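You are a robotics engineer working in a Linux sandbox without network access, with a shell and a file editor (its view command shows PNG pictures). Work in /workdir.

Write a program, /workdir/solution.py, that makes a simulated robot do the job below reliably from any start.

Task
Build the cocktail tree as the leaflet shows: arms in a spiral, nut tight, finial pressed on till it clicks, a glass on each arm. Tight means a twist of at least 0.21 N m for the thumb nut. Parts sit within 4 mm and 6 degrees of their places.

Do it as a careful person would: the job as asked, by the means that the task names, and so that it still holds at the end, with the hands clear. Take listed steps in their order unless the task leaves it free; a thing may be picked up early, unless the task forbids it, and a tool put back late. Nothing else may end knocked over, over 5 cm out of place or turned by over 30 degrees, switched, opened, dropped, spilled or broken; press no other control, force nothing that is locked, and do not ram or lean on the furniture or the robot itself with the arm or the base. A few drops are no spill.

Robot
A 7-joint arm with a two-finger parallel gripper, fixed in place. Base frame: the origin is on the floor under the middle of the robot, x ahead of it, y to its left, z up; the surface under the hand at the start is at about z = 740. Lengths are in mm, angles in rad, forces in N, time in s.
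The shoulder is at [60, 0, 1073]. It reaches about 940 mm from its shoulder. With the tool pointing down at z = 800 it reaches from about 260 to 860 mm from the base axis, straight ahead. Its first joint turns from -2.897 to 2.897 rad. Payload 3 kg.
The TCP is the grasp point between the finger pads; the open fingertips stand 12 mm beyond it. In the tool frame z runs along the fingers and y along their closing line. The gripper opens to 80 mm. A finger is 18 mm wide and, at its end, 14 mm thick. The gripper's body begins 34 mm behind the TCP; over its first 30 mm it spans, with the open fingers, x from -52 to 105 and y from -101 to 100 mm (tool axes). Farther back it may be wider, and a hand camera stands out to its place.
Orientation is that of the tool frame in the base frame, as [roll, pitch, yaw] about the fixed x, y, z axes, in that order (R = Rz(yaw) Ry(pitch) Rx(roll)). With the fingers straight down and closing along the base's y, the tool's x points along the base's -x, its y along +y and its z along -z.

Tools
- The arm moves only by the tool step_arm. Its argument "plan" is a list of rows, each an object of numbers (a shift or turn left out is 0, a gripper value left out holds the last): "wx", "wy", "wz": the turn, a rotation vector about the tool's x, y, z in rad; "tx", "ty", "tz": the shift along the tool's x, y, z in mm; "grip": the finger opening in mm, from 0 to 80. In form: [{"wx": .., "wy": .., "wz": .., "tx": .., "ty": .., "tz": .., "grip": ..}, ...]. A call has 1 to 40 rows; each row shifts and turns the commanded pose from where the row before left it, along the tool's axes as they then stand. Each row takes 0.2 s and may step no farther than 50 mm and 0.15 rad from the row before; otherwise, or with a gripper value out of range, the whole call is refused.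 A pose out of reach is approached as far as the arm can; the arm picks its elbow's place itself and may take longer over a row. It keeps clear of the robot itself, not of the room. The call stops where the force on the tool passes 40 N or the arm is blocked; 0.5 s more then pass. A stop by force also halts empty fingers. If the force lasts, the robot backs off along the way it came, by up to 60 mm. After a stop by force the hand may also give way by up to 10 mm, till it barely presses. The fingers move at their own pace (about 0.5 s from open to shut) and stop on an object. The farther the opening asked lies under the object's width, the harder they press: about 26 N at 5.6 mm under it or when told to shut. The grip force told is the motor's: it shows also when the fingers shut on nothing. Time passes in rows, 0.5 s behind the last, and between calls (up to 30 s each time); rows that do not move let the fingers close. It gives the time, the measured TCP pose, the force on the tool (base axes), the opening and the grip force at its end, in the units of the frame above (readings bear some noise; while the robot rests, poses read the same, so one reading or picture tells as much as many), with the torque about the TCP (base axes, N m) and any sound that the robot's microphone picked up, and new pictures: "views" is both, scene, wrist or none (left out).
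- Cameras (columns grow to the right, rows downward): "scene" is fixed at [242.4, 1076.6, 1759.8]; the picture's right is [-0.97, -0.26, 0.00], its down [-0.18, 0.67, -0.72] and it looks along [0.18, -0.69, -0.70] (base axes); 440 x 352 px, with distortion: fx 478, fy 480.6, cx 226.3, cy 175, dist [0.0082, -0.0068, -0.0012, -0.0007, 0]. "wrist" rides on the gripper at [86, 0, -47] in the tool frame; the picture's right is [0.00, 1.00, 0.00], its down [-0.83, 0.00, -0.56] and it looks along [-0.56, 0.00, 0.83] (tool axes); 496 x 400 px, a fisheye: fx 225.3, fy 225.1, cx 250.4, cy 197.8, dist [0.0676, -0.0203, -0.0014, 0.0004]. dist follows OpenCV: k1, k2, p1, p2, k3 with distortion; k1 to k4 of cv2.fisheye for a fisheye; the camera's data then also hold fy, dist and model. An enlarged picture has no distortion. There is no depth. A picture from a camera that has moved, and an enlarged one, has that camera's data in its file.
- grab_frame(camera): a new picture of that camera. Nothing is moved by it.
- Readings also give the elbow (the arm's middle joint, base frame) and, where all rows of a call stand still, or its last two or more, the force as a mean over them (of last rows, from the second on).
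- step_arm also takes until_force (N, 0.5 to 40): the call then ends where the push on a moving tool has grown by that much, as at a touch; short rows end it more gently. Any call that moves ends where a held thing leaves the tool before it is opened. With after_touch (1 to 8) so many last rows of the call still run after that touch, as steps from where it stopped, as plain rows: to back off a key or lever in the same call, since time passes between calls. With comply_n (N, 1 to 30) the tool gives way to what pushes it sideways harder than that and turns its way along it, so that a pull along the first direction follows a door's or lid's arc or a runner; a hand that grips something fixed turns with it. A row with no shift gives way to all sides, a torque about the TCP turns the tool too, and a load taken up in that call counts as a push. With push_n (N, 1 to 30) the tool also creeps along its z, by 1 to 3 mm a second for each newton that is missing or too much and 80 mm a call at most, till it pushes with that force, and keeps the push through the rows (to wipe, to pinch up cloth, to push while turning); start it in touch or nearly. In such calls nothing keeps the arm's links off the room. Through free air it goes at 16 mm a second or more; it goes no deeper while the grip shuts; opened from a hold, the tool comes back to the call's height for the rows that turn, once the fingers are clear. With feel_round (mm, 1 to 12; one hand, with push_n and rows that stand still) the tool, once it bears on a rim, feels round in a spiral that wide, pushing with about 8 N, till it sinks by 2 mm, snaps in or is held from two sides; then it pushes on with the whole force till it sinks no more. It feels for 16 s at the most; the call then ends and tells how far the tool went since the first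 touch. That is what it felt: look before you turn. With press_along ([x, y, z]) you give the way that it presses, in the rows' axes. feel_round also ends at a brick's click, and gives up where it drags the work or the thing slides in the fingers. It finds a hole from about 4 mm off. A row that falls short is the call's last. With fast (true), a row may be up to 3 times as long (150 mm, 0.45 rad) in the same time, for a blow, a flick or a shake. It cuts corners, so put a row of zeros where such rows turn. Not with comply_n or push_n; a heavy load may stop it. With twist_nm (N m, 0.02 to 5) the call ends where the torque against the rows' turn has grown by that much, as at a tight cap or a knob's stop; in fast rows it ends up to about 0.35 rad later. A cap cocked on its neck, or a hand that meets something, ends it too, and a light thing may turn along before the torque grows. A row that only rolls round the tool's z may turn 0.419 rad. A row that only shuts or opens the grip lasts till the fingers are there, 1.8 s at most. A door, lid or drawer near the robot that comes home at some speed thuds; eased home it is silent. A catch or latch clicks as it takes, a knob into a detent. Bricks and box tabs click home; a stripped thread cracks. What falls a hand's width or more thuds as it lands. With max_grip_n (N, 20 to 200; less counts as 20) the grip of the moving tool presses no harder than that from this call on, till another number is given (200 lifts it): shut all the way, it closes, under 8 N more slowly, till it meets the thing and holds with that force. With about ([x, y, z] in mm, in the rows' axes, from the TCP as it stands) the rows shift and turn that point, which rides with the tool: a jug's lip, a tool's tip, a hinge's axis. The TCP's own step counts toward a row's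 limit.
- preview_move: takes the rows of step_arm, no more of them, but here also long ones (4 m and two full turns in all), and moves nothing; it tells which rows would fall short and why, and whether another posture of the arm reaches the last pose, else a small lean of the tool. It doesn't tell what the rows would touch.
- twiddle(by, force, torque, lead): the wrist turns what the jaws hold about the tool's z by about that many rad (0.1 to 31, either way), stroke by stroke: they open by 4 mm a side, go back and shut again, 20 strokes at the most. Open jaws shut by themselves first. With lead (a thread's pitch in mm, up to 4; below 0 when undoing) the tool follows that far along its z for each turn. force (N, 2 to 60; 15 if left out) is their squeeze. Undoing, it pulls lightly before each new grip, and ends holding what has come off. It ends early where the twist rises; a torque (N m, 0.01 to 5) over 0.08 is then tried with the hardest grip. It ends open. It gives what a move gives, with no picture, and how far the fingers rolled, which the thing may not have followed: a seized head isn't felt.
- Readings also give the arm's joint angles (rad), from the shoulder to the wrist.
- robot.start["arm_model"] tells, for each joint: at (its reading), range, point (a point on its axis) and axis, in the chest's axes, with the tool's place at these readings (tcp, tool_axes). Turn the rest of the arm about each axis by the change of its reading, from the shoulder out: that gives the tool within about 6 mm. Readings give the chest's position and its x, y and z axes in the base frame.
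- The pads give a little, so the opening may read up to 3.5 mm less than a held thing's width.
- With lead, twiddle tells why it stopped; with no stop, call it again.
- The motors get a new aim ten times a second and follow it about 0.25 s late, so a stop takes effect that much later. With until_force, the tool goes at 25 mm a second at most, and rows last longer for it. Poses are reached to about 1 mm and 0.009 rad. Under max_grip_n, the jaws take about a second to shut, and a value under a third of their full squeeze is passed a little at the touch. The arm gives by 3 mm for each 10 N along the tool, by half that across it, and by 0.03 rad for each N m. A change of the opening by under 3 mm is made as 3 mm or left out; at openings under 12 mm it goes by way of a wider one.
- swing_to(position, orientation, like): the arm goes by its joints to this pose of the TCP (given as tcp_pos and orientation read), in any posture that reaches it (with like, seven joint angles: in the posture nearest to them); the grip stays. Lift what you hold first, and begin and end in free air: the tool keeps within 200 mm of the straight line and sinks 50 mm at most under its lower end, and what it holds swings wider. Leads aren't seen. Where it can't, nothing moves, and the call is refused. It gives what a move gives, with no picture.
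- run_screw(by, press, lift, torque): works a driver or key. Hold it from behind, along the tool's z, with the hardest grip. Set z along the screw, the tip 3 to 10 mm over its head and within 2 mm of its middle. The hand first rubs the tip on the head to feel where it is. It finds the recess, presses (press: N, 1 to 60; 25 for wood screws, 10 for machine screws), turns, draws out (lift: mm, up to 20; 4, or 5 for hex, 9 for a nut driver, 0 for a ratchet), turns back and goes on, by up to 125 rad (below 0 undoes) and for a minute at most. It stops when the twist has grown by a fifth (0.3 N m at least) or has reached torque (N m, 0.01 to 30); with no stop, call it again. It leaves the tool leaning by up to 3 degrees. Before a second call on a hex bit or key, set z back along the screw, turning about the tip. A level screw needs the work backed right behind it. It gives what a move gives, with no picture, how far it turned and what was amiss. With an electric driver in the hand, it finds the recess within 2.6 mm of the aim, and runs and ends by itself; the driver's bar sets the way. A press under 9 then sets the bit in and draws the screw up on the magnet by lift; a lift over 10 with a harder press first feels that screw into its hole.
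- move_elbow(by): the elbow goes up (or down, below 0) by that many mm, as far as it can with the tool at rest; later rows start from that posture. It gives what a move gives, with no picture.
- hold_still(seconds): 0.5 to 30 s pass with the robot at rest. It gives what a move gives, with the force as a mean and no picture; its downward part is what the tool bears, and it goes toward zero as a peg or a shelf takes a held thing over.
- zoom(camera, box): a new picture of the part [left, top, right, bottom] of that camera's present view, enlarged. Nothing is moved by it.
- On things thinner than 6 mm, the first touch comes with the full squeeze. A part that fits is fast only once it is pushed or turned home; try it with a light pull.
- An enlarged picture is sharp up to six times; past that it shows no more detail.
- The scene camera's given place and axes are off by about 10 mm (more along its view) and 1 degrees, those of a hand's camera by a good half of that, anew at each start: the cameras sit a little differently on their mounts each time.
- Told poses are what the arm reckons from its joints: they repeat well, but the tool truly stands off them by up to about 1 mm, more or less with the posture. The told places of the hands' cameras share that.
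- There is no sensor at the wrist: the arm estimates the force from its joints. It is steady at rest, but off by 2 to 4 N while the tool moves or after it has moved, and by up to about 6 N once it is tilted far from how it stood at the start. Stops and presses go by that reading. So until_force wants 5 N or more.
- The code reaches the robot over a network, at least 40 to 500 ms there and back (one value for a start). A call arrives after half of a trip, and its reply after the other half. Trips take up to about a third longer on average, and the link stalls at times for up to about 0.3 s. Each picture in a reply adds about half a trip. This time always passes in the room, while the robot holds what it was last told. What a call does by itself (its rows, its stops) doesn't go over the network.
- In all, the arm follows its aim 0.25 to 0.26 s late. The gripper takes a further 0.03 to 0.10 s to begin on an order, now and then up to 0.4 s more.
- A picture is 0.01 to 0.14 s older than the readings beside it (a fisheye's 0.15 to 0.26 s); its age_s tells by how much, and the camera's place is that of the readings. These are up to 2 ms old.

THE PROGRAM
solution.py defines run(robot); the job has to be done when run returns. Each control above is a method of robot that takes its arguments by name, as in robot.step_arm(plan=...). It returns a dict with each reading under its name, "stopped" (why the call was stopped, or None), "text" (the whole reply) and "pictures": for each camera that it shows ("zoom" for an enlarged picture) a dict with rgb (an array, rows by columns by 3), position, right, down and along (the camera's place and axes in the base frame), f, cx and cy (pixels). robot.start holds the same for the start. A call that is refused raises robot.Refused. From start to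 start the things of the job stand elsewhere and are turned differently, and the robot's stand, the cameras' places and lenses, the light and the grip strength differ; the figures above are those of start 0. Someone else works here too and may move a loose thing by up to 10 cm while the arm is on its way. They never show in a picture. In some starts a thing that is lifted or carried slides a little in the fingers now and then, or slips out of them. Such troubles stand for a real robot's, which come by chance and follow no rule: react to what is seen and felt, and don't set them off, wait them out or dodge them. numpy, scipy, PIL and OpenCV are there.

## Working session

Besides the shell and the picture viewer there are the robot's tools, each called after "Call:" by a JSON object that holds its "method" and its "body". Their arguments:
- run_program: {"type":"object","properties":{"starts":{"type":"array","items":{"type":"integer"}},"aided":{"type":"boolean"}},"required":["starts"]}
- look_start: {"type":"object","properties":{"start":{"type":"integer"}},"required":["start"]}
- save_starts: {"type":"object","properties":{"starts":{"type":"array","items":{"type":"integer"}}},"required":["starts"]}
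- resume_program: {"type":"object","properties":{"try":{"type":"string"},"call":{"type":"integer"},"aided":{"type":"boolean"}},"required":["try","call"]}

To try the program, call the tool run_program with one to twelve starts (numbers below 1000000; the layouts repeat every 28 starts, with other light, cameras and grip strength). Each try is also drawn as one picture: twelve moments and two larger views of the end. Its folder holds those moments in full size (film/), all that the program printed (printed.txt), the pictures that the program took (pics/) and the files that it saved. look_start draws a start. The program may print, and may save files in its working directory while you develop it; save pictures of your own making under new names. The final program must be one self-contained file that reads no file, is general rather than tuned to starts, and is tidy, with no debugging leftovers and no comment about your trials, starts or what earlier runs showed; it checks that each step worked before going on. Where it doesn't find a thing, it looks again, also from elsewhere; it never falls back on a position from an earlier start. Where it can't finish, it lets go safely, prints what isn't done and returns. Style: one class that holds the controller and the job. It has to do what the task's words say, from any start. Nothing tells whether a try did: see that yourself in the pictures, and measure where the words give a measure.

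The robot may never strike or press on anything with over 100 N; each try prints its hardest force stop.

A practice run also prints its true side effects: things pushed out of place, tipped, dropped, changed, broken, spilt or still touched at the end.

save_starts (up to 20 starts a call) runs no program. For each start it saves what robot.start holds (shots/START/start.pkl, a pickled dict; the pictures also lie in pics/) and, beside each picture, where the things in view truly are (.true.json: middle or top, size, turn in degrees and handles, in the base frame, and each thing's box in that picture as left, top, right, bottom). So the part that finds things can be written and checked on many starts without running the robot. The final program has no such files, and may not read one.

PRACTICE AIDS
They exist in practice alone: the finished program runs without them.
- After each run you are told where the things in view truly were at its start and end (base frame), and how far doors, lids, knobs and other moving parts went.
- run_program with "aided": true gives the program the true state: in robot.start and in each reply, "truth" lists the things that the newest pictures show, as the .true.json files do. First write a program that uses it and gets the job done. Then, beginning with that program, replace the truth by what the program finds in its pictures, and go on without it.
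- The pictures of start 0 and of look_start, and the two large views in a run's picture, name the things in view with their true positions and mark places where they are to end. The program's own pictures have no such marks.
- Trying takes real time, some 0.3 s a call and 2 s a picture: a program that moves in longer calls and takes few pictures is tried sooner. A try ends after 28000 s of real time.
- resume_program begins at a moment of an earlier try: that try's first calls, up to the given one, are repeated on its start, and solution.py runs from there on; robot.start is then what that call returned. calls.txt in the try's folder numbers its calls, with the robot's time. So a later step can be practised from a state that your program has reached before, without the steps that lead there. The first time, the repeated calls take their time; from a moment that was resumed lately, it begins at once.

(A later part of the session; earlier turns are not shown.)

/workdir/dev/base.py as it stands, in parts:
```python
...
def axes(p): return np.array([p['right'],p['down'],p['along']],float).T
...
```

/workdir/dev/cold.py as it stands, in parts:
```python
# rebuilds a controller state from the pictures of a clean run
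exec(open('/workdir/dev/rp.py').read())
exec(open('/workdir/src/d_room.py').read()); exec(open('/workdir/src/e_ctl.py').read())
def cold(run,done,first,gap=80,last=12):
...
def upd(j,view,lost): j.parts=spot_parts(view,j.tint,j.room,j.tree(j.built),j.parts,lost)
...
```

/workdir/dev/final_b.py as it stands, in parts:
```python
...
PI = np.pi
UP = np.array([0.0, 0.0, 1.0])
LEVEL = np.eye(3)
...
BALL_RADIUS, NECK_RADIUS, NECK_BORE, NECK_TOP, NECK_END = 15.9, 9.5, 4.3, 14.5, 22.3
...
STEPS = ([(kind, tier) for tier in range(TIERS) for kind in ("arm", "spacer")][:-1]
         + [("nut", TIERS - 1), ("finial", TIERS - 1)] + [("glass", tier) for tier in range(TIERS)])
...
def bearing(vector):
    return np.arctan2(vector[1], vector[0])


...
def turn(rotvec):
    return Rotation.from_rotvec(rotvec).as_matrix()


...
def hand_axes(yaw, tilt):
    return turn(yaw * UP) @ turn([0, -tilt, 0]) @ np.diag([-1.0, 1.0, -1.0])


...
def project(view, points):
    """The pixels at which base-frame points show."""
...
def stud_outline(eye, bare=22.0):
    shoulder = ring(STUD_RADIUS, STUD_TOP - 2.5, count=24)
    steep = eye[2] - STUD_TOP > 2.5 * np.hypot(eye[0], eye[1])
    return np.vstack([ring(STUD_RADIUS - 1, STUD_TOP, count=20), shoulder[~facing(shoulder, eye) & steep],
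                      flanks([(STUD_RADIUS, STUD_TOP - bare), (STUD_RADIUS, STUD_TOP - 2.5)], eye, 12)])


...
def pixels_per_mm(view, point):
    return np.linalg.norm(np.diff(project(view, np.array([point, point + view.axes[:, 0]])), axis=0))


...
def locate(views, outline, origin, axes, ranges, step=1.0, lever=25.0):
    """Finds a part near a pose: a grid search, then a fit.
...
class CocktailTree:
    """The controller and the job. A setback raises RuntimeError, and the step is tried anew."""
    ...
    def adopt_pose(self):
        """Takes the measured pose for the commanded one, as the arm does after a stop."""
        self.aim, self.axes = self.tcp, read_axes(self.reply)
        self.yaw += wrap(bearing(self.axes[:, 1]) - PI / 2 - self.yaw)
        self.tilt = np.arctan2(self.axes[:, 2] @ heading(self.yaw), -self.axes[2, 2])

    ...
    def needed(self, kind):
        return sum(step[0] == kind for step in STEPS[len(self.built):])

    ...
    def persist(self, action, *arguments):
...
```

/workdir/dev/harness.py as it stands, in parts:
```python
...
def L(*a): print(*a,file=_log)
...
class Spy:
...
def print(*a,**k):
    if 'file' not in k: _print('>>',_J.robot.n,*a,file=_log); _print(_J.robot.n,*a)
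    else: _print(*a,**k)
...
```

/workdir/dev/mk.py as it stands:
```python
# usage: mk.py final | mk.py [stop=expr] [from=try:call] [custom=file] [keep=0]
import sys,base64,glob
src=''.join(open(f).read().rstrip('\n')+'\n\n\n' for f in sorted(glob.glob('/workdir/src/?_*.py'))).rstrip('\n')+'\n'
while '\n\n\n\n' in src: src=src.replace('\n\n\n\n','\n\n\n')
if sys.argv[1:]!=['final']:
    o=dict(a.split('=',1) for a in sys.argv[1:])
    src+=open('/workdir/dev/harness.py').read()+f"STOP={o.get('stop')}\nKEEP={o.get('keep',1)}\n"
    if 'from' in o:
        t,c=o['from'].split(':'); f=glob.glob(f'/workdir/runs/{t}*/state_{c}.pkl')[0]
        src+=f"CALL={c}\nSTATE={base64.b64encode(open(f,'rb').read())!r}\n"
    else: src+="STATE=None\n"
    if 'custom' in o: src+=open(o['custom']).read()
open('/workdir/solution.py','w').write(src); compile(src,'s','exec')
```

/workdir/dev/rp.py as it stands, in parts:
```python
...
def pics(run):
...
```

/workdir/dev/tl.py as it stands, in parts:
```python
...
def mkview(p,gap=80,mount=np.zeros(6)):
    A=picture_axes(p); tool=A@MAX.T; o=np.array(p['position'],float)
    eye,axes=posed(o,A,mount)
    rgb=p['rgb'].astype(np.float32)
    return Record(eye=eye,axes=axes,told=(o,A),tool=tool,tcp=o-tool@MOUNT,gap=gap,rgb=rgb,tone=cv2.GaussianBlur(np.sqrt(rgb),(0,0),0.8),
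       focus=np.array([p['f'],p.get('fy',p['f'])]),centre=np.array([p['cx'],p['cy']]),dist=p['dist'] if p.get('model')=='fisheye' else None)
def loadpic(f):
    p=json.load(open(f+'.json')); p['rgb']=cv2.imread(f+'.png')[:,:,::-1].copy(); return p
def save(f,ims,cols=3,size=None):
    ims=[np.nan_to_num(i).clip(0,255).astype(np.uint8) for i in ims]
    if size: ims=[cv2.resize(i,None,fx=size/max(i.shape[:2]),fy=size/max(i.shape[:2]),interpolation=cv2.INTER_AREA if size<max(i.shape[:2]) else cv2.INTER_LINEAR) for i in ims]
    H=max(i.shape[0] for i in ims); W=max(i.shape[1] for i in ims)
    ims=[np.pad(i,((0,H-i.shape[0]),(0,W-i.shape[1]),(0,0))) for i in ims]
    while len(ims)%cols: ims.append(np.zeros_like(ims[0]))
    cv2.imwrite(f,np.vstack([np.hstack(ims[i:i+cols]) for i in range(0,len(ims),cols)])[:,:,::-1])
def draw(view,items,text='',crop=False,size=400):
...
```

View /workdir/v/m.png

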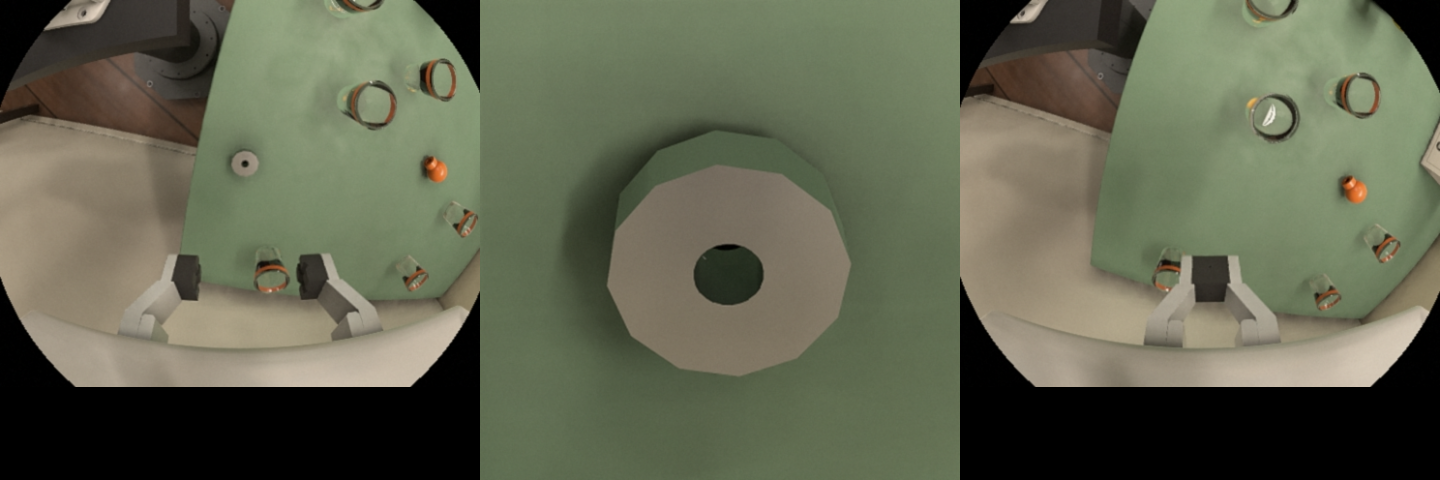

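```bash
cd /workdir && cat > dev/mkcold2.py <<'E'
# mkcold2.py run:call:done:first[:steps] ... -> dev/c5.py (state rebuilt from a clean run's pictures)
exec(open('/workdir/dev/cold.py').read())
import base64
out=[]
for a in sys.argv[1:]:
    run,call,done,first,*k=a.split(':'); call,done=int(call),int(done)
    j,P,W=cold(run,done,float(first))
    W=[w for w in W if w[0]<=call]
    for n,f in W[:4]+W[-4:]: upd(j,mkview(loadpic(f),80,j.mount),None)
    j.parts=[p for p in j.parts if j.needed(p.kind)]
    j.lens['rgb']=j.lens['rgb'].astype(np.uint8)
    last=loadpic(P[max(n for n in P if n<=call)])
    out.append((vars(j),call,int(k[0]) if k else 1,mkview(last).tcp))
    print(a,j.foot,' '.join(f'{p.kind[:2]}({p.place[0]:.0f},{p.place[1]:.0f})' for p in j.parts))
open('/workdir/dev/c5.py','w').write(f'''COLD={base64.b64encode(pickle.dumps(out))!r}
def run(robot):
    global _J
    S=pickle.loads(base64.b64decode(COLD)); r=robot.start
    st,call,k,_=min(S,key=lambda s:np.linalg.norm(s[3]-r['tcp_pos']))
    j=_J=CocktailTree.__new__(CocktailTree); vars(j).update(st); j.robot=Spy(robot,call); j.reply=r
    q=r['joint angles']; j.yaw=q[0]+q[2]-q[6]; j.adopt_pose(); L('joints',q,'elbow',r['elbow'])
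    try:
        for _ in range(k): j.persist(j.do_step,*STEPS[len(j.built)]); print('DONE',j.built[-1])
    except RuntimeError as e: print('FAILED',e)
    j.persist(j.recover); j.persist(j.withdraw)
''')
E
grep -n "L(f\"{s.n}" dev/harness.py | cut -c150-500
python3 dev/mkcold2.py 044_start2813:475:18:-165.5 044_start2823:371:12:-165.5 && sed -i 's/^ATTEMPTS=.*//' dev/c5.py && echo "ATTEMPTS=4" >> dev/c5.py && python3 dev/mk.py custom=dev/c5.py
```

```text
]-SHOULDER)@heading(bearing(r['tcp_pos']-SHOULDER)+PI/2):.0f} q{np.round(r['joint angles'][2::2],1)}",r['stopped'] or '',ex or '')
044_start2813:475:18:-165.5 [473.1   11.02 740.  ] gl(388,-387) gl(567,-267) gl(219,-281)
044_start2823:371:12:-165.5 [509.27 -24.97 740.  ] fi(189,-428) gl(316,-255) gl(531,-279) gl(308,-371) gl(518,-477) gl(602,-317) gl(406,-407)
```

Call:
{"method": "resume_program", "body": {"try": "044_start2813", "call": 475}}

```text
start 2813: the program ran to its end; ended at 1080 s after 40 calls; force stops 0; side effects: none; picture: runs/045_start2813/film.png
truly, at the start (base frame, mm): tree arm middle [549.0, 509.0, 746.0], turned 9.0 degrees; banded shooter glass middle [219.0, -282.0, 768.0], turned -177.0 degrees; tree spacer middle [289.0, -246.0, 747.0], turned 44.0 degrees; tree arm middle [452.0, 370.0, 746.0], turned -138.0 degrees; banded shooter glass middle [440.0, -159.0, 768.0], turned -113.0 degrees; tree spacer middle [293.0, 25.0, 747.0], turned -82.0 degrees; tree arm middle [343.0, 202.0, 746.0], turned -42.0 degrees; banded shooter glass middle [570.0, -268.0, 768.0], turned 109.0 degrees; tree spacer middle [394.0, -496.0, 747.0], turned -40.0 degrees; tree arm middle [692.0, 446.0, 746.0], turned -169.0 degrees; banded shooter glass middle [388.0, -387.0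, 768.0], turned -132.0 degrees; tree spacer middle [303.0, -352.0, 747.0], turned -141.0 degrees; tree arm middle [505.0, 245.0, 746.0], turned -10.0 degrees; banded shooter glass middle [506.0, -200.0, 768.0], turned -120.0 degrees; tree spacer middle [190.0, -223.0, 747.0], turned 35.0 degrees; tree arm middle [607.0, 178.0, 746.0], turned 31.0 degrees
truly, at the end (base frame, mm): tree arm middle [438.0, 47.0, 905.0], turned 134.0 degrees; banded shooter glass middle [411.0, 76.0, 931.0], turned -86.0 degrees; tree spacer middle [473.0, 11.0, 789.0], turned 29.0 degrees; tree arm middle [522.0, 24.0, 854.0], turned 14.0 degrees; banded shooter glass middle [385.0, -13.0, 801.0], turned -159.0 degrees; tree arm middle [460.0, -38.0, 802.0], turned -105.0 degrees; banded shooter glass middle [536.0, -54.0, 853.0], turned 138.0 degrees; tree spacer middle [473.0, 11.0, 867.0], turned 81.0 degrees; tree arm middle [487.0, 59.0, 880.0], turned 74.0 degrees; banded shooter glass middle [498.0, 97.0, 905.0], turned 33.0 degrees; tree arm middle [508.0, -25.0, 828.0], turned -46.0 degrees; banded shooter glass middle [449.0, -76.0, 827.0], turned -135.0 degrees; tree spacer middle [473.0, 11.0, 893.0], turned 124.0 degrees; tree arm middle [424.0, -2.0, 776.0], turned -165.0 degrees; banded shooter glass middle [560.0, 33.0, 879.0], turned 13.0 degrees; thumb nut middle [473.0, 11.0, 918.0], turned 160.0 degrees
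479 Setback: the glass is not where it seemed.
498 Setback: the glass caught on the cup's rim.
512 DONE ('glass', 5)
```

Call:
{"method": "resume_program", "body": {"try": "044_start2823", "call": 371}}

```text
start 2823: the program ran to its end; ended at 787 s after 24 calls; force stops 0; side effects: none; picture: runs/046_start2823/film.png
truly, at the start (base frame, mm): tree arm middle [649.0, 465.0, 746.0], turned -155.0 degrees; banded shooter glass middle [517.0, -478.0, 768.0], turned 1.0 degrees; tree spacer middle [402.0, -276.0, 747.0], turned -28.0 degrees; tree arm middle [532.0, 360.0, 746.0], turned 78.0 degrees; banded shooter glass middle [315.0, -255.0, 768.0], turned -50.0 degrees; tree spacer middle [379.0, -149.0, 747.0], turned 179.0 degrees; tree arm middle [432.0, 182.0, 746.0], turned 130.0 degrees; banded shooter glass middle [530.0, -280.0, 768.0], turned -39.0 degrees; tree spacer middle [391.0, -95.0, 747.0], turned -149.0 degrees; tree arm middle [788.0, 350.0, 746.0], turned 20.0 degrees; banded shooter glass middle [603.0, -317.0, 768.0], turned 0.0 degrees; tree spacer middle [556.0, -371.0, 747.0], turned 82.0 degrees; tree arm middle [705.0, 265.0, 746.0], turned -34.0 degrees; banded shooter glass middle [405.0, -409.0, 768.0], turned 155.0 degrees; tree spacer middle [440.0, -233.0, 747.0], turned -43.0 degrees; tree arm middle [651.0, 136.0, 746.0], turned -7.0 degrees
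truly, at the end (base frame, mm): tree arm middle [557.0, -12.0, 854.0], turned 14.0 degrees; banded shooter glass middle [517.0, -478.0, 768.0], turned 1.0 degrees; tree spacer middle [508.0, -24.0, 841.0], turned 118.0 degrees; tree arm middle [496.0, -73.0, 802.0], turned -105.0 degrees; banded shooter glass middle [315.0, -255.0, 768.0], turned -50.0 degrees; tree spacer middle [508.0, -25.0, 815.0], turned 159.0 degrees; tree arm middle [460.0, -38.0, 776.0], turned -165.0 degrees; banded shooter glass middle [530.0, -280.0, 768.0], turned -39.0 degrees; tree arm middle [473.0, 12.0, 905.0], turned 134.0 degrees; banded shooter glass middle [603.0, -317.0, 768.0], turned 0.0 degrees; tree spacer middle [508.0, -25.0, 867.0], turned 167.0 degrees; tree arm middle [544.0, -61.0, 828.0], turned -46.0 degrees; banded shooter glass middle [405.0, -409.0, 768.0], turned 155.0 degrees; tree spacer middle [508.0, -25.0, 893.0], turned -153.0 degrees; tree arm middle [522.0, 24.0, 880.0], turned 74.0 degrees; banded shooter glass middle [307.0, -372.0, 768.0], turned 143.0 degrees
391 DONE ('finial', 5)
```

```bash
cd /workdir; cut -c1-200 runs/045_start2813/log.txt; echo; cut -c1-200 runs/046_start2823/log.txt
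```

```text
joints [-0.368, -0.246, 0.681, 2.574, -0.328, 0.705, 1.592] elbow [64.9, 54.1, 1395.1]
== 475 do_step ('glass', 5) 48:24
476 t1017 travel<reach_for<take p[565.6, -267.3, 916.3] F[1.2, -0.8, 0.2] Mz0.19 g68.1 e-6 q[ 0.   0.6 -1.6]  
478 t1020 travel<reach_for<take p[567.5, -266.8, 851.3] F[1.2, -0.5, -1.7] Mz0.17 g68.1 e-9 q[ 0.1  0.8 -1.7]  
   fit 479 glass locate_on_end share 0.16 at [ 578.17 -265.    740.02] d[10.81  1.82  0.02] w[ 0. -0.  0.]
   fit 479 glass locate_on_side share 0.20 at [ 531.59 -231.11  757.8 ] d[ 0.05 -1.66  2.81] w[10.8  1.1  0. ]
>> 479 Setback: the glass is not where it seemed.
480 t1024 rise<recover<_p p[568.0, -266.4, 919.4] F[1.1, 0.1, -2.4] Mz0.31 g68.1 e-6 q[ 0.   0.6 -1.6]  
482 t1028 travel<reach_for<take p[219.9, -282.0, 914.8] F[1.8, -0.3, -1.5] Mz0.16 g68.1 e-26 q[-0.3  0.5 -2.1]  
484 t1031 travel<reach_for<take p[195.5, -362.9, 850.7] F[0.2, 0.3, -0.3] Mz0.26 g68.1 e-0 q[-0.4  0.7 -2.4]  
   fit 485 glass locate_on_end share 0.75 at [ 193.99 -361.7   740.48] d[-1.11 -0.44  0.48] w[ 0. -0.  0.]
486 t1033 close_in<grab<take p[194.3, -362.8, 831.5] F[0.0, -0.3, 0.6] Mz0.29 g68.1 e8 q[-0.4  0.8 -2.5]  
487 t1035 close_in<grab<take p[194.8, -363.2, 789.8] F[0.8, 0.1, -0.4] Mz0.17 g68.1 e21 q[-0.3  1.  -2.7]  
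488 t1036 close_in<grab<take p[193.9, -361.8, 786.2] F[1.5, -1.0, 1.8] Mz0.17 g68.1 e21 q[-0.3  1.  -2.7]  
489 t1038 set_grip<pinch<grab p[193.9, -361.7, 786.3] F[1.5, -1.0, 1.9] Mz0.15 g45.1 e21 q[-0.3  1.  -2.7]  
490 t1044 travel<fit_glass<_p p[408.2, 75.4, 1010.6] F[2.8, 1.4, -1.8] Mz-0.06 g45.1 e317 q[1.2 1.2 0.2]  
491 t1046 raise_elbow<travel<fit_glass p[408.4, 74.9, 1010.5] F[2.5, 1.5, -2.2] Mz-0.05 g45.1 e317 q[1.2 1.2 0.2]  ['out of reach, approached as far as the arm can: row 1']
   fit 492 cup fit_glass share 0.89 at [410.01  76.61 900.36] d[-0.    1.4   0.36] w[ 0.  0. -0.]
   fit 493 glass look_in_hand share 0.88 at [408.41  75.25 964.95] d[-0.56 -0.05  0.75] w[ 0.  -0.2  0. ]
494 t1048 raise_elbow<travel<fit_glass p[408.4, 74.9, 1010.6] F[2.5, 1.5, -2.2] Mz-0.06 g45.1 e317 q[1.2 1.2 0.2]  ['out of reach, approached as far as the arm can: row 1']
495 t1049 travel<fit_glass<_p p[410.6, 76.2, 1010.1] F[-0.5, 0.9, -0.7] Mz0.0 g45.1 e317 q[1.2 1.2 0.3]  
496 t1050 raise_elbow<travel<fit_glass p[410.6, 76.1, 1009.9] F[-0.4, 0.9, -0.7] Mz-0.01 g45.1 e317 q[1.2 1.2 0.3]  ['out of reach, approached as far as the arm can: row 1']
497 t1053 settle<align<fit_glass p[410.4, 76.3, 962.8] F[0.6, -0.4, 0.0] Mz0.1 g45.1 e318 q[1.4 1.4 0.2]  
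498 t1054 lower_to<sink<fit_glass p[410.3, 76.2, 953.6] F[0.5, 1.2, -1.8] Mz0.0 g45.1 e317 q[1.4 1.4 0.2]  ["out of reach, approached as far as the arm can: row 3 (row 3: the arm would meet the robot'
>> 498 Setback: the glass caught on the cup's rim.
499 t1056 rise<recover<_p p[409.6, 76.1, 1041.6] F[2.5, 3.2, -3.5] Mz-0.18 g45.1 e313 q[1.1 1.1 0.3]  
500 t1057 raise_elbow<travel<unwind p[409.5, 76.2, 1041.4] F[1.8, 2.5, -3.0] Mz-0.16 g45.1 e314 q[1.1 1.1 0.3]  ['out of reach, approached as far as the arm can: row 1']
501 t1059 travel<unwind<recover p[471.1, 89.3, 1049.4] F[0.8, 1.2, -0.8] Mz-0.04 g45.1 e274 q[1.1 0.9 0.3]  
502 t1061 raise_elbow<travel<unwind p[471.0, 89.3, 1049.1] F[0.7, -1.0, -2.5] Mz-0.12 g45.1 e58 q[0.5 0.2 0.8]  ['out of reach, approached as far as the arm can: row 1']
503 t1063 unwind<recover<_p p[470.0, 89.1, 1050.4] F[0.6, 0.9, -1.4] Mz0.03 g45.1 e2 q[0. 0. 1.]  
504 t1065 travel<fit_glass<_p p[411.0, 75.3, 1009.6] F[0.8, 0.7, -0.6] Mz-0.14 g45.1 e34 q[ 0.2 -0.3  1.3]  
   fit 505 cup fit_glass share 0.89 at [410.45  76.38 900.97] d[-0.26  0.49  0.97] w[-0. -0. -0.]
   fit 506 glass look_in_hand share 0.89 at [411.05  76.04 964.18] d[-0.13  0.37  0.13] w[-0.1  0.1  0. ]
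507 t1067 travel<fit_glass<_p p[411.4, 75.2, 1010.5] F[1.6, 0.6, -1.3] Mz-0.14 g45.1 e34 q[ 0.2 -0.3  1.3]  
508 t1070 settle<align<fit_glass p[410.9, 75.6, 962.4] F[2.0, 1.6, -0.3] Mz-0.07 g45.1 e40 q[ 0.3 -0.4  1.4]  
509 t1072 lower_to<sink<fit_glass p[411.3, 75.9, 948.7] F[1.5, 1.2, 0.1] Mz-0.12 g45.1 e42 q[ 0.3 -0.4  1.4] stopped in row 4: the force on the tool changed by as much as was asked; the commanded pose
510 t1073 set_grip<release<let_go p[410.9, 75.6, 948.7] F[1.0, 1.1, 0.3] Mz-0.15 g62.2 e41 q[ 0.3 -0.4  1.4]  
511 t1074 rise<let_go<fit_glass p[410.4, 75.1, 1008.4] F[0.8, 1.4, -2.1] Mz-0.1 g62.2 e36 q[ 0.3 -0.3  1.3]  
   fit 512 glass find_on_tree share 0.83 at [411.    76.17 903.01] d[ 0.   -0.25  0.51] w[0. 0. 0.]
>> 512 DONE ('glass', 5)
== 512 recover () 49:30
513 t1076 rise<recover<_p p[410.6, 75.3, 1008.3] F[0.8, 2.8, 0.1] Mz-0.16 g62.2 e35 q[ 0.3 -0.3  1.3]  
== 514 withdraw () 49:32
515 t1080 travel<withdraw<_p p[440.0, 11.4, 1060.7] F[0.4, 1.8, 0.8] Mz-0.11 g79.9 e-47 q[-0.3 -0.2  0.1]  

joints [-0.026, -0.175, -0.028, 2.498, -0.007, 0.822, 0.241] elbow [86.0, -2.7, 1398.9]
== 371 do_step ('finial', 5) 05:30
372 t755 travel<reach_for<take p[147.3, -403.4, 913.8] F[0.9, 0.0, 0.8] Mz0.05 g53.8 e-36 q[-0.8 -0.2 -0.7]  
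374 t758 travel<reach_for<take p[153.2, -405.4, 820.5] F[0.4, 2.1, 0.4] Mz-0.01 g53.8 e52 q[-0.6  0.4 -1.1]  
   fit 375 ball locate_part share 0.76 at [ 193.29 -427.11  756.05] d[-3.28  3.11  0.15] w[-0.  0. -0.]
   fit 375 finial locate_on_side share 0.79 at [ 193.26 -427.09  756.06] d[0.14 0.01 0.08] w[-3.7  0.9 -0. ]
   fit 375 finial locate_on_side share 0.81 at [ 193.19 -427.07  756.09] d[ 0.22 -0.03 -0.04] w[-5.5 -0.9  0. ]
   fit 375 finial locate_on_side share 0.82 at [ 193.2  -427.07  756.09] d[ 0.21 -0.01 -0.04] w[ 8.9 -0.9 -0. ]
376 t761 travel<reach_for<take p[193.8, -427.7, 821.3] F[1.5, 0.1, 2.9] Mz0.09 g53.8 e111 q[-0.8 -0.1 -0.9]  
   fit 377 ball locate_part share 0.74 at [ 193.01 -427.1   756.13] d[-0.19 -0.03  0.23] w[ 0. -0. -0.]
   fit 377 finial locate_on_side share 0.94 at [ 192.87 -427.09  756.16] d[ 0.29 -0.01 -0.06] w[-6.   1.1 -0. ]
   fit 377 finial locate_on_side share 0.94 at [ 192.86 -427.1   756.15] d[ 0.28  0.04 -0.06] w[8.1 1.1 0. ]
378 t763 close_in<grab<take p[194.0, -427.6, 801.9] F[2.2, 0.7, 0.7] Mz0.0 g53.8 e119 q[-0.7 -0.1 -0.9]  
379 t765 close_in<grab<take p[193.3, -427.6, 759.6] F[1.7, 0.0, 1.7] Mz0.17 g53.8 e133 q[-0.6 -0.  -0.9]  
380 t766 close_in<grab<take p[193.2, -427.7, 756.6] F[1.7, -0.7, 3.0] Mz0.1 g53.8 e134 q[-0.6 -0.  -0.9]  
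381 t767 set_grip<pinch<grab p[193.1, -427.6, 756.6] F[1.8, -0.8, 3.1] Mz0.09 g30.2 e134 q[-0.6 -0.  -0.9]  
382 t769 raise_elbow<travel<fit_finial p[193.1, -427.7, 756.6] F[1.0, -0.1, 1.7] Mz0.01 g30.2 e81 q[-0.4 -0.3 -0.7]  ['out of reach, approached as far as the arm can: row 1']
383 t773 travel<fit_finial<_p p[508.3, -24.0, 985.0] F[1.3, 3.2, -3.4] Mz0.03 g30.2 e1 q[ 0.1  1.2 -2.2]  
   fit 384 finial look_in_hand share 0.96 at [507.99 -24.76 983.57] d[ 1.39  0.1  -0.94] w[ 0.1  7.  -0. ]
385 t775 settle<align<fit_finial p[508.9, -23.4, 967.4] F[0.7, 3.2, -1.7] Mz0.01 g30.2 e3 q[ 0.2  1.1 -2.1]  
386 t776 settle<align<fit_finial p[509.9, -24.1, 968.3] F[2.1, 4.6, -1.7] Mz0.12 g30.2 e3 q[ 0.2  1.1 -2.1]  
387 t777 lower_to<sink<fit_finial p[509.6, -23.8, 956.8] F[0.7, 4.7, 1.6] Mz0.04 g30.2 e0 q[ 0.2  1.1 -2.1] stopped in row 4: the force on the tool changed by as much as was asked; the commanded pose 
388 t779 lower_to<sink<fit_finial p[509.1, -24.2, 954.6] F[-2.4, 3.0, -1.1] Mz0.05 g30.2 e-0 q[ 0.2  1.1 -2.1] stopped in row 3: the force on the tool changed by as much as was asked; the commanded po
389 t780 set_grip<release<let_go p[508.9, -24.4, 954.6] F[1.7, 3.4, -2.0] Mz0.05 g54.2 e-0 q[ 0.2  1.1 -2.1]  
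390 t781 rise<let_go<fit_finial p[509.6, -24.1, 1015.1] F[1.3, 3.5, -2.3] Mz0.06 g54.2 e12 q[ 0.1  1.  -2. ]  
   fit 391 finial find_on_tree share 0.85 at [509.15 -24.55 953.16] d[ 0.38 -0.21 -0.74] w[-0.  0. -0.]
>> 391 DONE ('finial', 5)
== 391 recover () 06:09
392 t782 rise<recover<_p p[509.4, -23.6, 1014.4] F[1.5, 3.4, -2.1] Mz0.1 g54.2 e12 q[ 0.1  1.  -2. ]  
== 393 withdraw () 06:11
394 t786 travel<withdraw<_p p[439.4, -21.6, 1058.9] F[1.1, 0.7, -0.2] Mz0.0 g79.9 e126 q[ 0.7  0.4 -0.3]  
395 t787 raise_elbow<travel<withdraw p[439.8, -21.8, 1059.2] F[0.4, 0.9, 1.8] Mz0.01 g79.9 e75 q[ 0.4  0.2 -0.2]  ['out of reach, approached as far as the arm can: row 1']
```

```bash
cd /workdir && cat > dev/a3.py <<'E'
import glob,re,collections
C=collections.Counter(); N=collections.Counter()
for f in sorted(glob.glob('/workdir/runs/0[23]*/log.txt')):
    for l in open(f):
        m=re.match(r'(\d+) t\d+ (\S+) .* e(-?\d+) q\[(.*?)\]',l)
        if m and m[2].startswith(('lower_to','close_in')):
            e=abs(int(m[3])); N[m[2]]+=1
            if e>150: C[(m[2],e//50*50)]+=1
print(N); print(sorted(C.items()))
E
python3 dev/a3.py
cat > dev/a2.py <<'E'
exec(open('/workdir/dev/rp.py').read())
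P=pics('044_start2823'); ims=[]
ns=[n for n in P if 372<n<520 and P[n].endswith('zoom')]; print(ns)
for n in ns[:24]:
    v=mkview(loadpic(P[n]),30); print(n,v.tcp,np.round(np.degrees(bearing(v.tool[:,1])-PI/2)),np.round(np.degrees(np.arccos(-v.tool[2,2])),1),end='; '); im=cv2.resize(v.rgb.astype(np.uint8),(220,220)); ims.append(cv2.putText(im,str(n),(3,14),0,.5,(255,255,0),1))
save('v/m.png',ims,6)
E
python3 dev/a2.py
```

```text
Counter({'lower_to<descend<grab': 588, 'lower_to<sink<threaded': 274, 'lower_to<sink<fit_arm': 234, 'lower_to<sink<fit_glass': 148, 'lower_to<fit_spacer<_p': 131, 'lower_to<put_down<shift': 55, 'lower_to<sink<fit_finial': 54, 'lower_to<descend<drag': 35, 'lower_to<put_down<_build': 33, 'close_in<grab<shift': 30, 'close_in<grab<take': 30, 'lower_to<sink<fit_nut': 28, 'lower_to<_build<_run_code': 23, 'lower_to<put_down<recover': 5, 'lower_to<put_down<make_room': 1, 'lower_to<put_down<take': 1, 'lower_to<sink<<lambda>': 1, 'lower_to<press_home<_p': 1})
[(('lower_to<_build<_run_code', 200), 1), (('lower_to<descend<grab', 150), 5), (('lower_to<put_down<shift', 250), 1), (('lower_to<sink<fit_arm', 150), 7), (('lower_to<sink<fit_finial', 150), 3), (('lower_to<sink<fit_glass', 300), 1), (('lower_to<sink<threaded', 150), 4)]
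[375, 377, 384, 388, 393, 397, 402, 408, 411, 417, 421, 426, 431, 438, 441, 447, 451, 456, 462, 467, 470, 474, 480, 485, 489, 497, 500, 505, 511, 518]
375 [ 152.77 -404.86  822.38] -30.0 0.1; 377 [ 192.74 -427.94  822.3 ] -6.0 25.9; 384 [509.16 -24.86 984.87] 60.0 46.9; 388 [508.83 -23.83 970.8 ] 60.0 39.5; 393 [509.96 -24.2  970.19] 60.0 38.1; 397 [509.19 -25.67 971.17] 60.0 37.9; 402 [508.17 -24.53 971.21] 60.0 37.6; 408 [ 491.32   16.41 1049.97] -254.0 0.2; 411 [509.98 -24.91 982.58] -255.0 37.9; 417 [510.97 -24.82 970.64] -255.0 35.7; 421 [509.3  -23.33 970.68] -255.0 34.7; 426 [510.35 -26.36 971.24] -255.0 34.7; 431 [508.87 -24.95 970.79] -255.0 35.2; 438 [ 468.27   -8.38 1050.3 ] -209.0 0.4; 441 [511.   -24.67 982.43] -210.0 34.9; 447 [510.36 -25.76 970.12] -210.0 37.6; 451 [509.83 -24.51 970.01] -210.0 38.6; 456 [512.35 -25.79 969.83] -210.0 38.9; 462 [509.71 -26.65 969.63] -210.0 39.3; 467 [ 469.44  -42.04 1050.11] -164.0 0.2; 470 [510.42 -24.29 983.  ] -180.0 39.3; 474 [510.11 -24.6  969.11] -180.0 39.0; 480 [508.71 -24.5  967.42] -180.0 39.0; 485 [511.8  -24.39 969.73] -180.0 36.7; 
```

View /workdir/v/m.png

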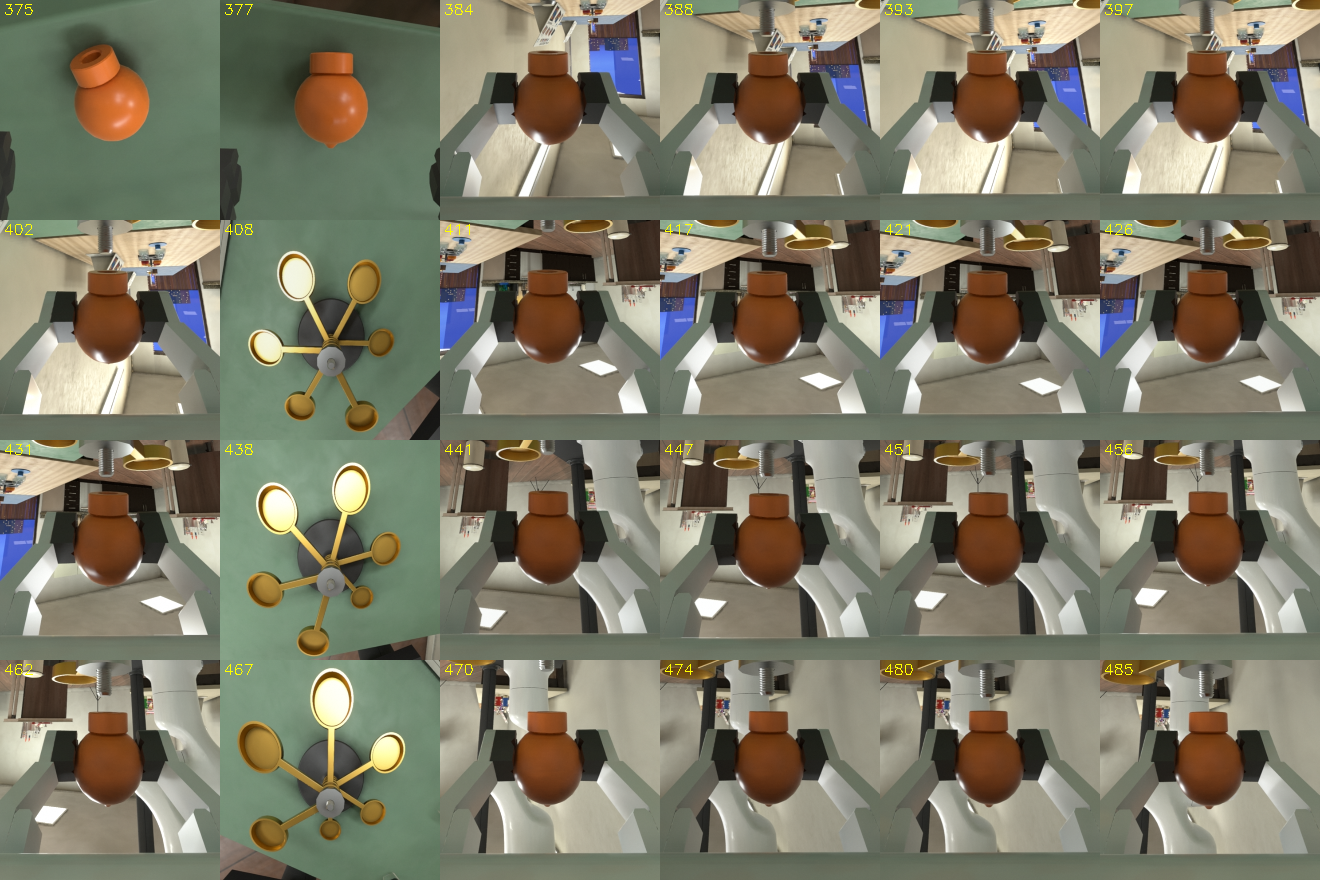

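```bash
cd /workdir && cat > dev/a4.py <<'E'
exec(open('/workdir/dev/cold.py').read())
j,P,W=cold('044_start2823',12,-165.5); print(j.foot,j.mount*[1,1,1,57,57,57])
ims=[]
for n in [n for n in P if 380<n<530 and P[n].endswith('zoom')]:
    v=mkview(loadpic(P[n]),30.2,j.mount)
    tilt=np.arccos(-v.tool[2,2])
    if tilt<0.3: continue
    yaw=bearing(v.tool[:,1])-PI/2
    A=v.tool@hand_axes(0,0.68).T@turn(PI*UP); o=v.tcp-1.4*UP
    out=[]
    for rg in ([3,.8,6,.02,.12,0],[3,.8,6,.1,.12,0]):
        f=locate([v],finial_outline,o,A,rg,1.2,20); f=locate([v],finial_outline,f.origin,f.axes,rg,1.2,20)
        B=turn(yaw*UP); end=f.origin-NECK_END*f.axes[:,2]
        out.append(f'sh {f.share:.2f} ball {((f.origin-j.foot)@B)[:2].round(1)} end {((end-j.foot)@B).round(1)} lean {np.degrees(f.axes[:,2]@B)[:2].round(1)}')
    s=locate([v],lambda e:stud_outline(e,10),j.foot,turn(yaw*UP),[3,3,.2,0,0,0],.4)
    print(n,round(np.degrees(yaw)),out[1],'| stud',((s.origin-j.foot)@turn(yaw*UP)).round(1),round(s.share,2),'|',out[0][:7],out[0].split('lean')[1])
    if len(ims)<8: ims.append(draw(v,[(finial_outline,f.origin,f.axes),(lambda e:stud_outline(e,10),s.origin,LEVEL)],str(n),True,330))
save('v/m.png',ims,4)
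E
python3 dev/a4.py
```

```text
[509.27 -24.97 740.  ] [-5.66  1.85 -0.64 -0.17  0.27 -0.06]
384 60 sh 0.92 ball [-0.1  0.1] end [  3.2   0.2 222.9] lean [-8.5 -0.1] | stud [-1.2  0.  -0. ] 0.35 | sh 0.94  [-8.5 -0. ]
388 60 sh 0.88 ball [1.1 1.1] end [ -0.2   1.  209.1] lean [3.4 0.3] | stud [ 1.1  0.9 -0. ] 0.79 | sh 0.87  [-1.7  0.3]
393 60 sh 0.95 ball [ 0.9 -0.1] end [  0.9   0.  208.3] lean [ 0.  -0.2] | stud [-0.6  0.4 -0.1] 0.73 | sh 0.95  [-0.  -0.2]
397 60 sh 0.93 ball [-0.7 -0.2] end [ -0.7  -0.1 209.3] lean [ 0.1 -0.1] | stud [1.6 0.8 0. ] 0.84 | sh 0.93  [ 0.  -0.1]
402 60 sh 0.91 ball [-0.2  1.3] end [ -0.4   1.3 209.4] lean [0.7 0.1] | stud [2.9 0.8 0. ] 0.78 | sh 0.91  [0.7 0.1]
411 -255 sh 0.81 ball [-0.5 -0.7] end [  0.2  -0.  220.8] lean [-1.9 -1.6] | stud [-2.8  0.2 -0.1] 0.61 | sh 0.90  [-3.  -0.9]
417 -255 sh 0.76 ball [-1.6 -1.6] end [ -3.8  -1.3 208.7] lean [ 5.8 -0.8] | stud [-0.4  0.4 -0. ] 0.9 | sh 0.86  [-1.1 -0.4]
421 -255 sh 0.94 ball [ 1.4 -0.4] end [  1.1  -0.2 209.1] lean [ 0.7 -0.4] | stud [-0.1  0.5 -0. ] 0.9 | sh 0.94  [ 0.6 -0.4]
426 -255 sh 0.81 ball [-2.4 -0.6] end [ -7.1  -0.2 210. ] lean [12.2 -1. ] | stud [-0.8  0.4 -0.1] 0.88 | sh 0.88  [ 0.7 -0.5]
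431 -255 sh 0.81 ball [-1.1  0.4] end [ -2.7   1.1 209.3] lean [ 4.2 -1.8] | stud [ 0.5  0.4 -0. ] 0.9 | sh 0.84  [-0.1 -0.8]
441 -210 sh 0.90 ball [-1.8 -1.1] end [ -3.   -0.5 221. ] lean [ 3.2 -1.7] | stud [-1.9 -0.1 -0. ] 0.79 | sh 0.89  [ 3.4 -0.9]
447 -210 sh 0.87 ball [-1.1  0.4] end [ -1.6   0.7 208.6] lean [ 1.2 -0.8] | stud [-1.7  0.  -0. ] 0.48 | sh 0.89  [ 1.6 -0.5]
451 -210 sh 0.89 ball [-0.3 -0.6] end [ -0.3  -0.1 208.8] lean [ 0.1 -1.2] | stud [-1.3  0.2 -0. ] 0.56 | sh 0.90  [ 0.6 -0.6]
456 -210 sh 0.89 ball [-3.  -0.8] end [ -3.   -0.1 208.8] lean [-0.2 -1.6] | stud [-1.2 -0.1 -0.1] 0.52 | sh 0.90  [ 0.2 -1.1]
462 -210 sh 0.89 ball [-0.6  1.5] end [ -0.6   1.7 208.6] lean [-0.2 -0.5] | stud [ 0.3  0.  -0. ] 0.61 | sh 0.91  [-0.1 -0.5]
470 -180 sh 0.98 ball [-0.8 -0.5] end [ -0.6  -0.2 222.1] lean [-0.5 -0.8] | stud [0.5 0.2 0. ] 0.59 | sh 0.97  [-0.5 -0.7]
474 -180 sh 0.94 ball [-0.4 -0.2] end [ -0.3   0.2 208.4] lean [-0.1 -0.9] | stud [ 0.1 -0.1 -0.1] 0.65 | sh 0.96  [-0.1 -0.9]
480 -180 sh 0.94 ball [ 1.  -0.3] end [  2.    0.1 206.7] lean [-2.4 -0.9] | stud [-0.2  1.2 -0. ] 0.6 | sh 0.94  [-2.4 -0.8]
485 -180 sh 0.94 ball [-2.  -0.4] end [ -1.4  -0.  209. ] lean [-1.4 -1. ] | stud [1.4 1.2 0.1] 0.78 | sh 0.94  [-1.4 -0.9]
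489 -180 sh 0.92 ball [-0.4  1.4] end [  0.6   1.5 208.5] lean [-2.6 -0.2] | stud [-0.4 -0.  -0. ] 0.69 | sh 0.92  [-2.5 -0.2]
500 -105 sh 0.95 ball [-0.4  0.1] end [  0.2   0.4 221.8] lean [-1.5 -0.6] | stud [-1.8 -0.7 -0. ] 0.58 | sh 0.95  [-1.5 -0.6]
505 -105 sh 0.95 ball [0.4 0.8] end [  0.6   0.9 208.4] lean [-0.5 -0.2] | stud [-0.9 -1.3 -0. ] 0.48 | sh 0.97  [-0.5 -0.2]
511 -105 sh 0.11 ball [-1.1 -0.7] end [ -4.3  -0.7 237.6] lean [ 8.2 -0. ] | stud [-1.   2.8 -0. ] 0.16 | sh 0.11  [7.9 0.1]Traceback (most recent call last):
  File "/workdir/dev/a4.py", line 15, in <module>
    s=locate([v],lambda e:stud_outline(e,10),j.foot,turn(yaw*UP),[3,3,.2,0,0,0],.4)
  File "<string>", line 242, in locate
  File "<string>", line 170, in edge_scores
cv2.error: std::bad_alloc
```

View /workdir/v/m.png

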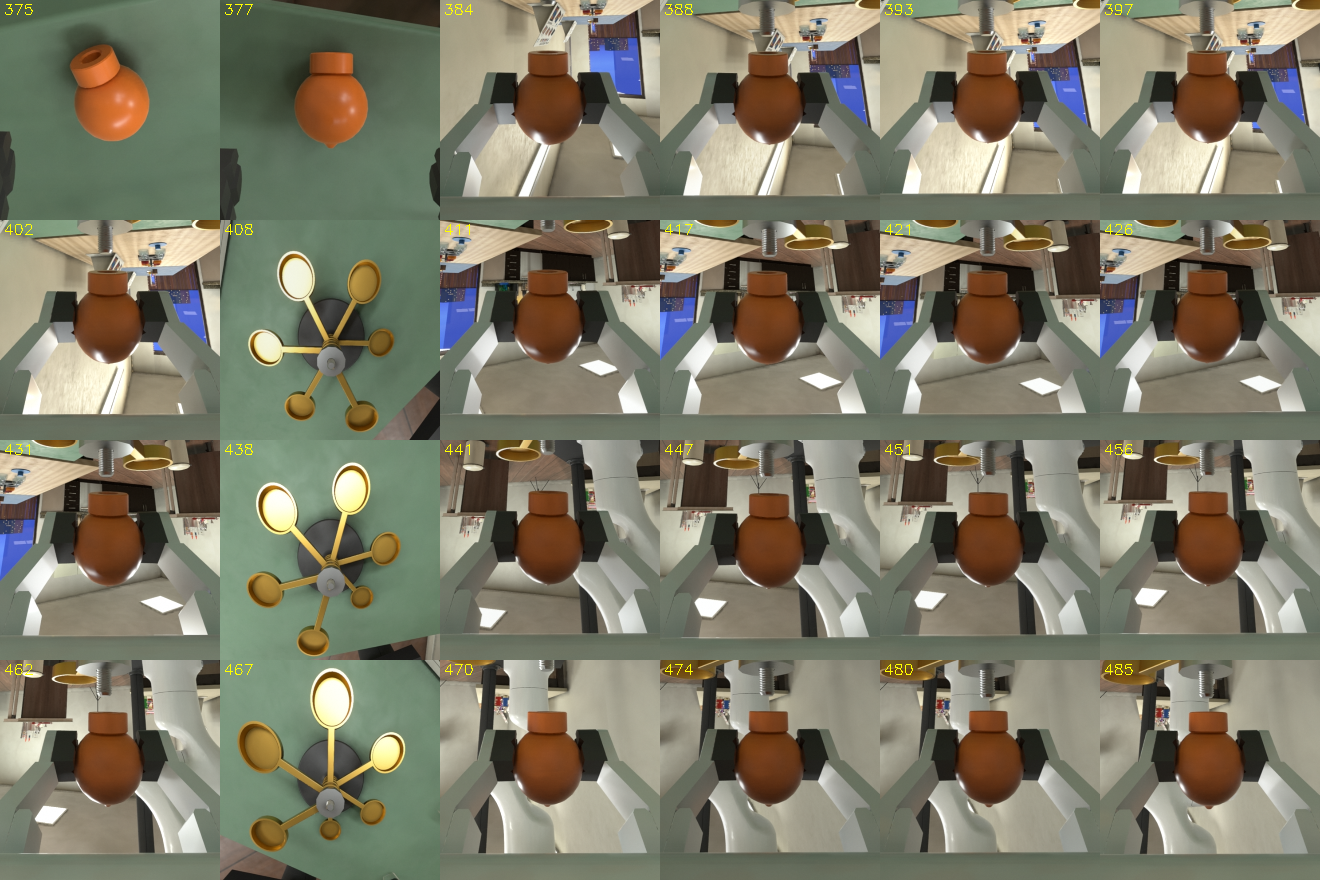

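```bash
cd /workdir && cat > dev/a5.py <<'E'
exec(open('/workdir/dev/cold.py').read())
j,P,W=cold('044_start2823',12,-165.5)
ims=[]
fs=[P[n] for n in (384,388,393,417,474,500,505)]+[sorted(glob.glob('runs/046_start2823/pics/*zoom.png'))[2][:-4]]
for f in fs:
    v=mkview(loadpic(f),30.2,j.mount); h,w=v.rgb.shape[:2]
    c=project(v,v.tcp-10*UP); s=int(pixels_per_mm(v,v.tcp)*23); x,y=int(c[0]),int(c[1])
    im=(v.rgb[max(0,y-s):y+s,max(0,x-s):x+s]/255)**0.6*255
    ims.append(cv2.putText(cv2.resize(im.astype(np.uint8),(360,360),interpolation=cv2.INTER_CUBIC),f[-22:],(3,350),0,.5,(255,255,0),1))
    print(f,v.rgb.shape,(v.eye-v.tcp).round(1))
save('v/m.png',ims,4)
E
python3 dev/a5.py
```

```text
/workdir/runs/044_start2823/pics/429_zoom (496, 496, 3) [-42.1 -83.5 -28.6]
/workdir/runs/044_start2823/pics/434_zoom (496, 496, 3) [-43.4 -86.1 -16.2]
/workdir/runs/044_start2823/pics/439_zoom (496, 496, 3) [-43.8 -86.3 -14. ]
/workdir/runs/044_start2823/pics/463_zoom (496, 496, 3) [ 30.4 -92.4  -9.9]
/workdir/runs/044_start2823/pics/521_zoom (496, 496, 3) [ 96.4   5.4 -15.5]
/workdir/runs/044_start2823/pics/548_zoom (496, 496, 3) [20.2 95.5 -5.5]
/workdir/runs/044_start2823/pics/553_zoom (496, 496, 3) [20.2 95.6 -2.7]
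runs/046_start2823/pics/423_zoom (496, 496, 3) [-55.6   0.3  80.4]
```

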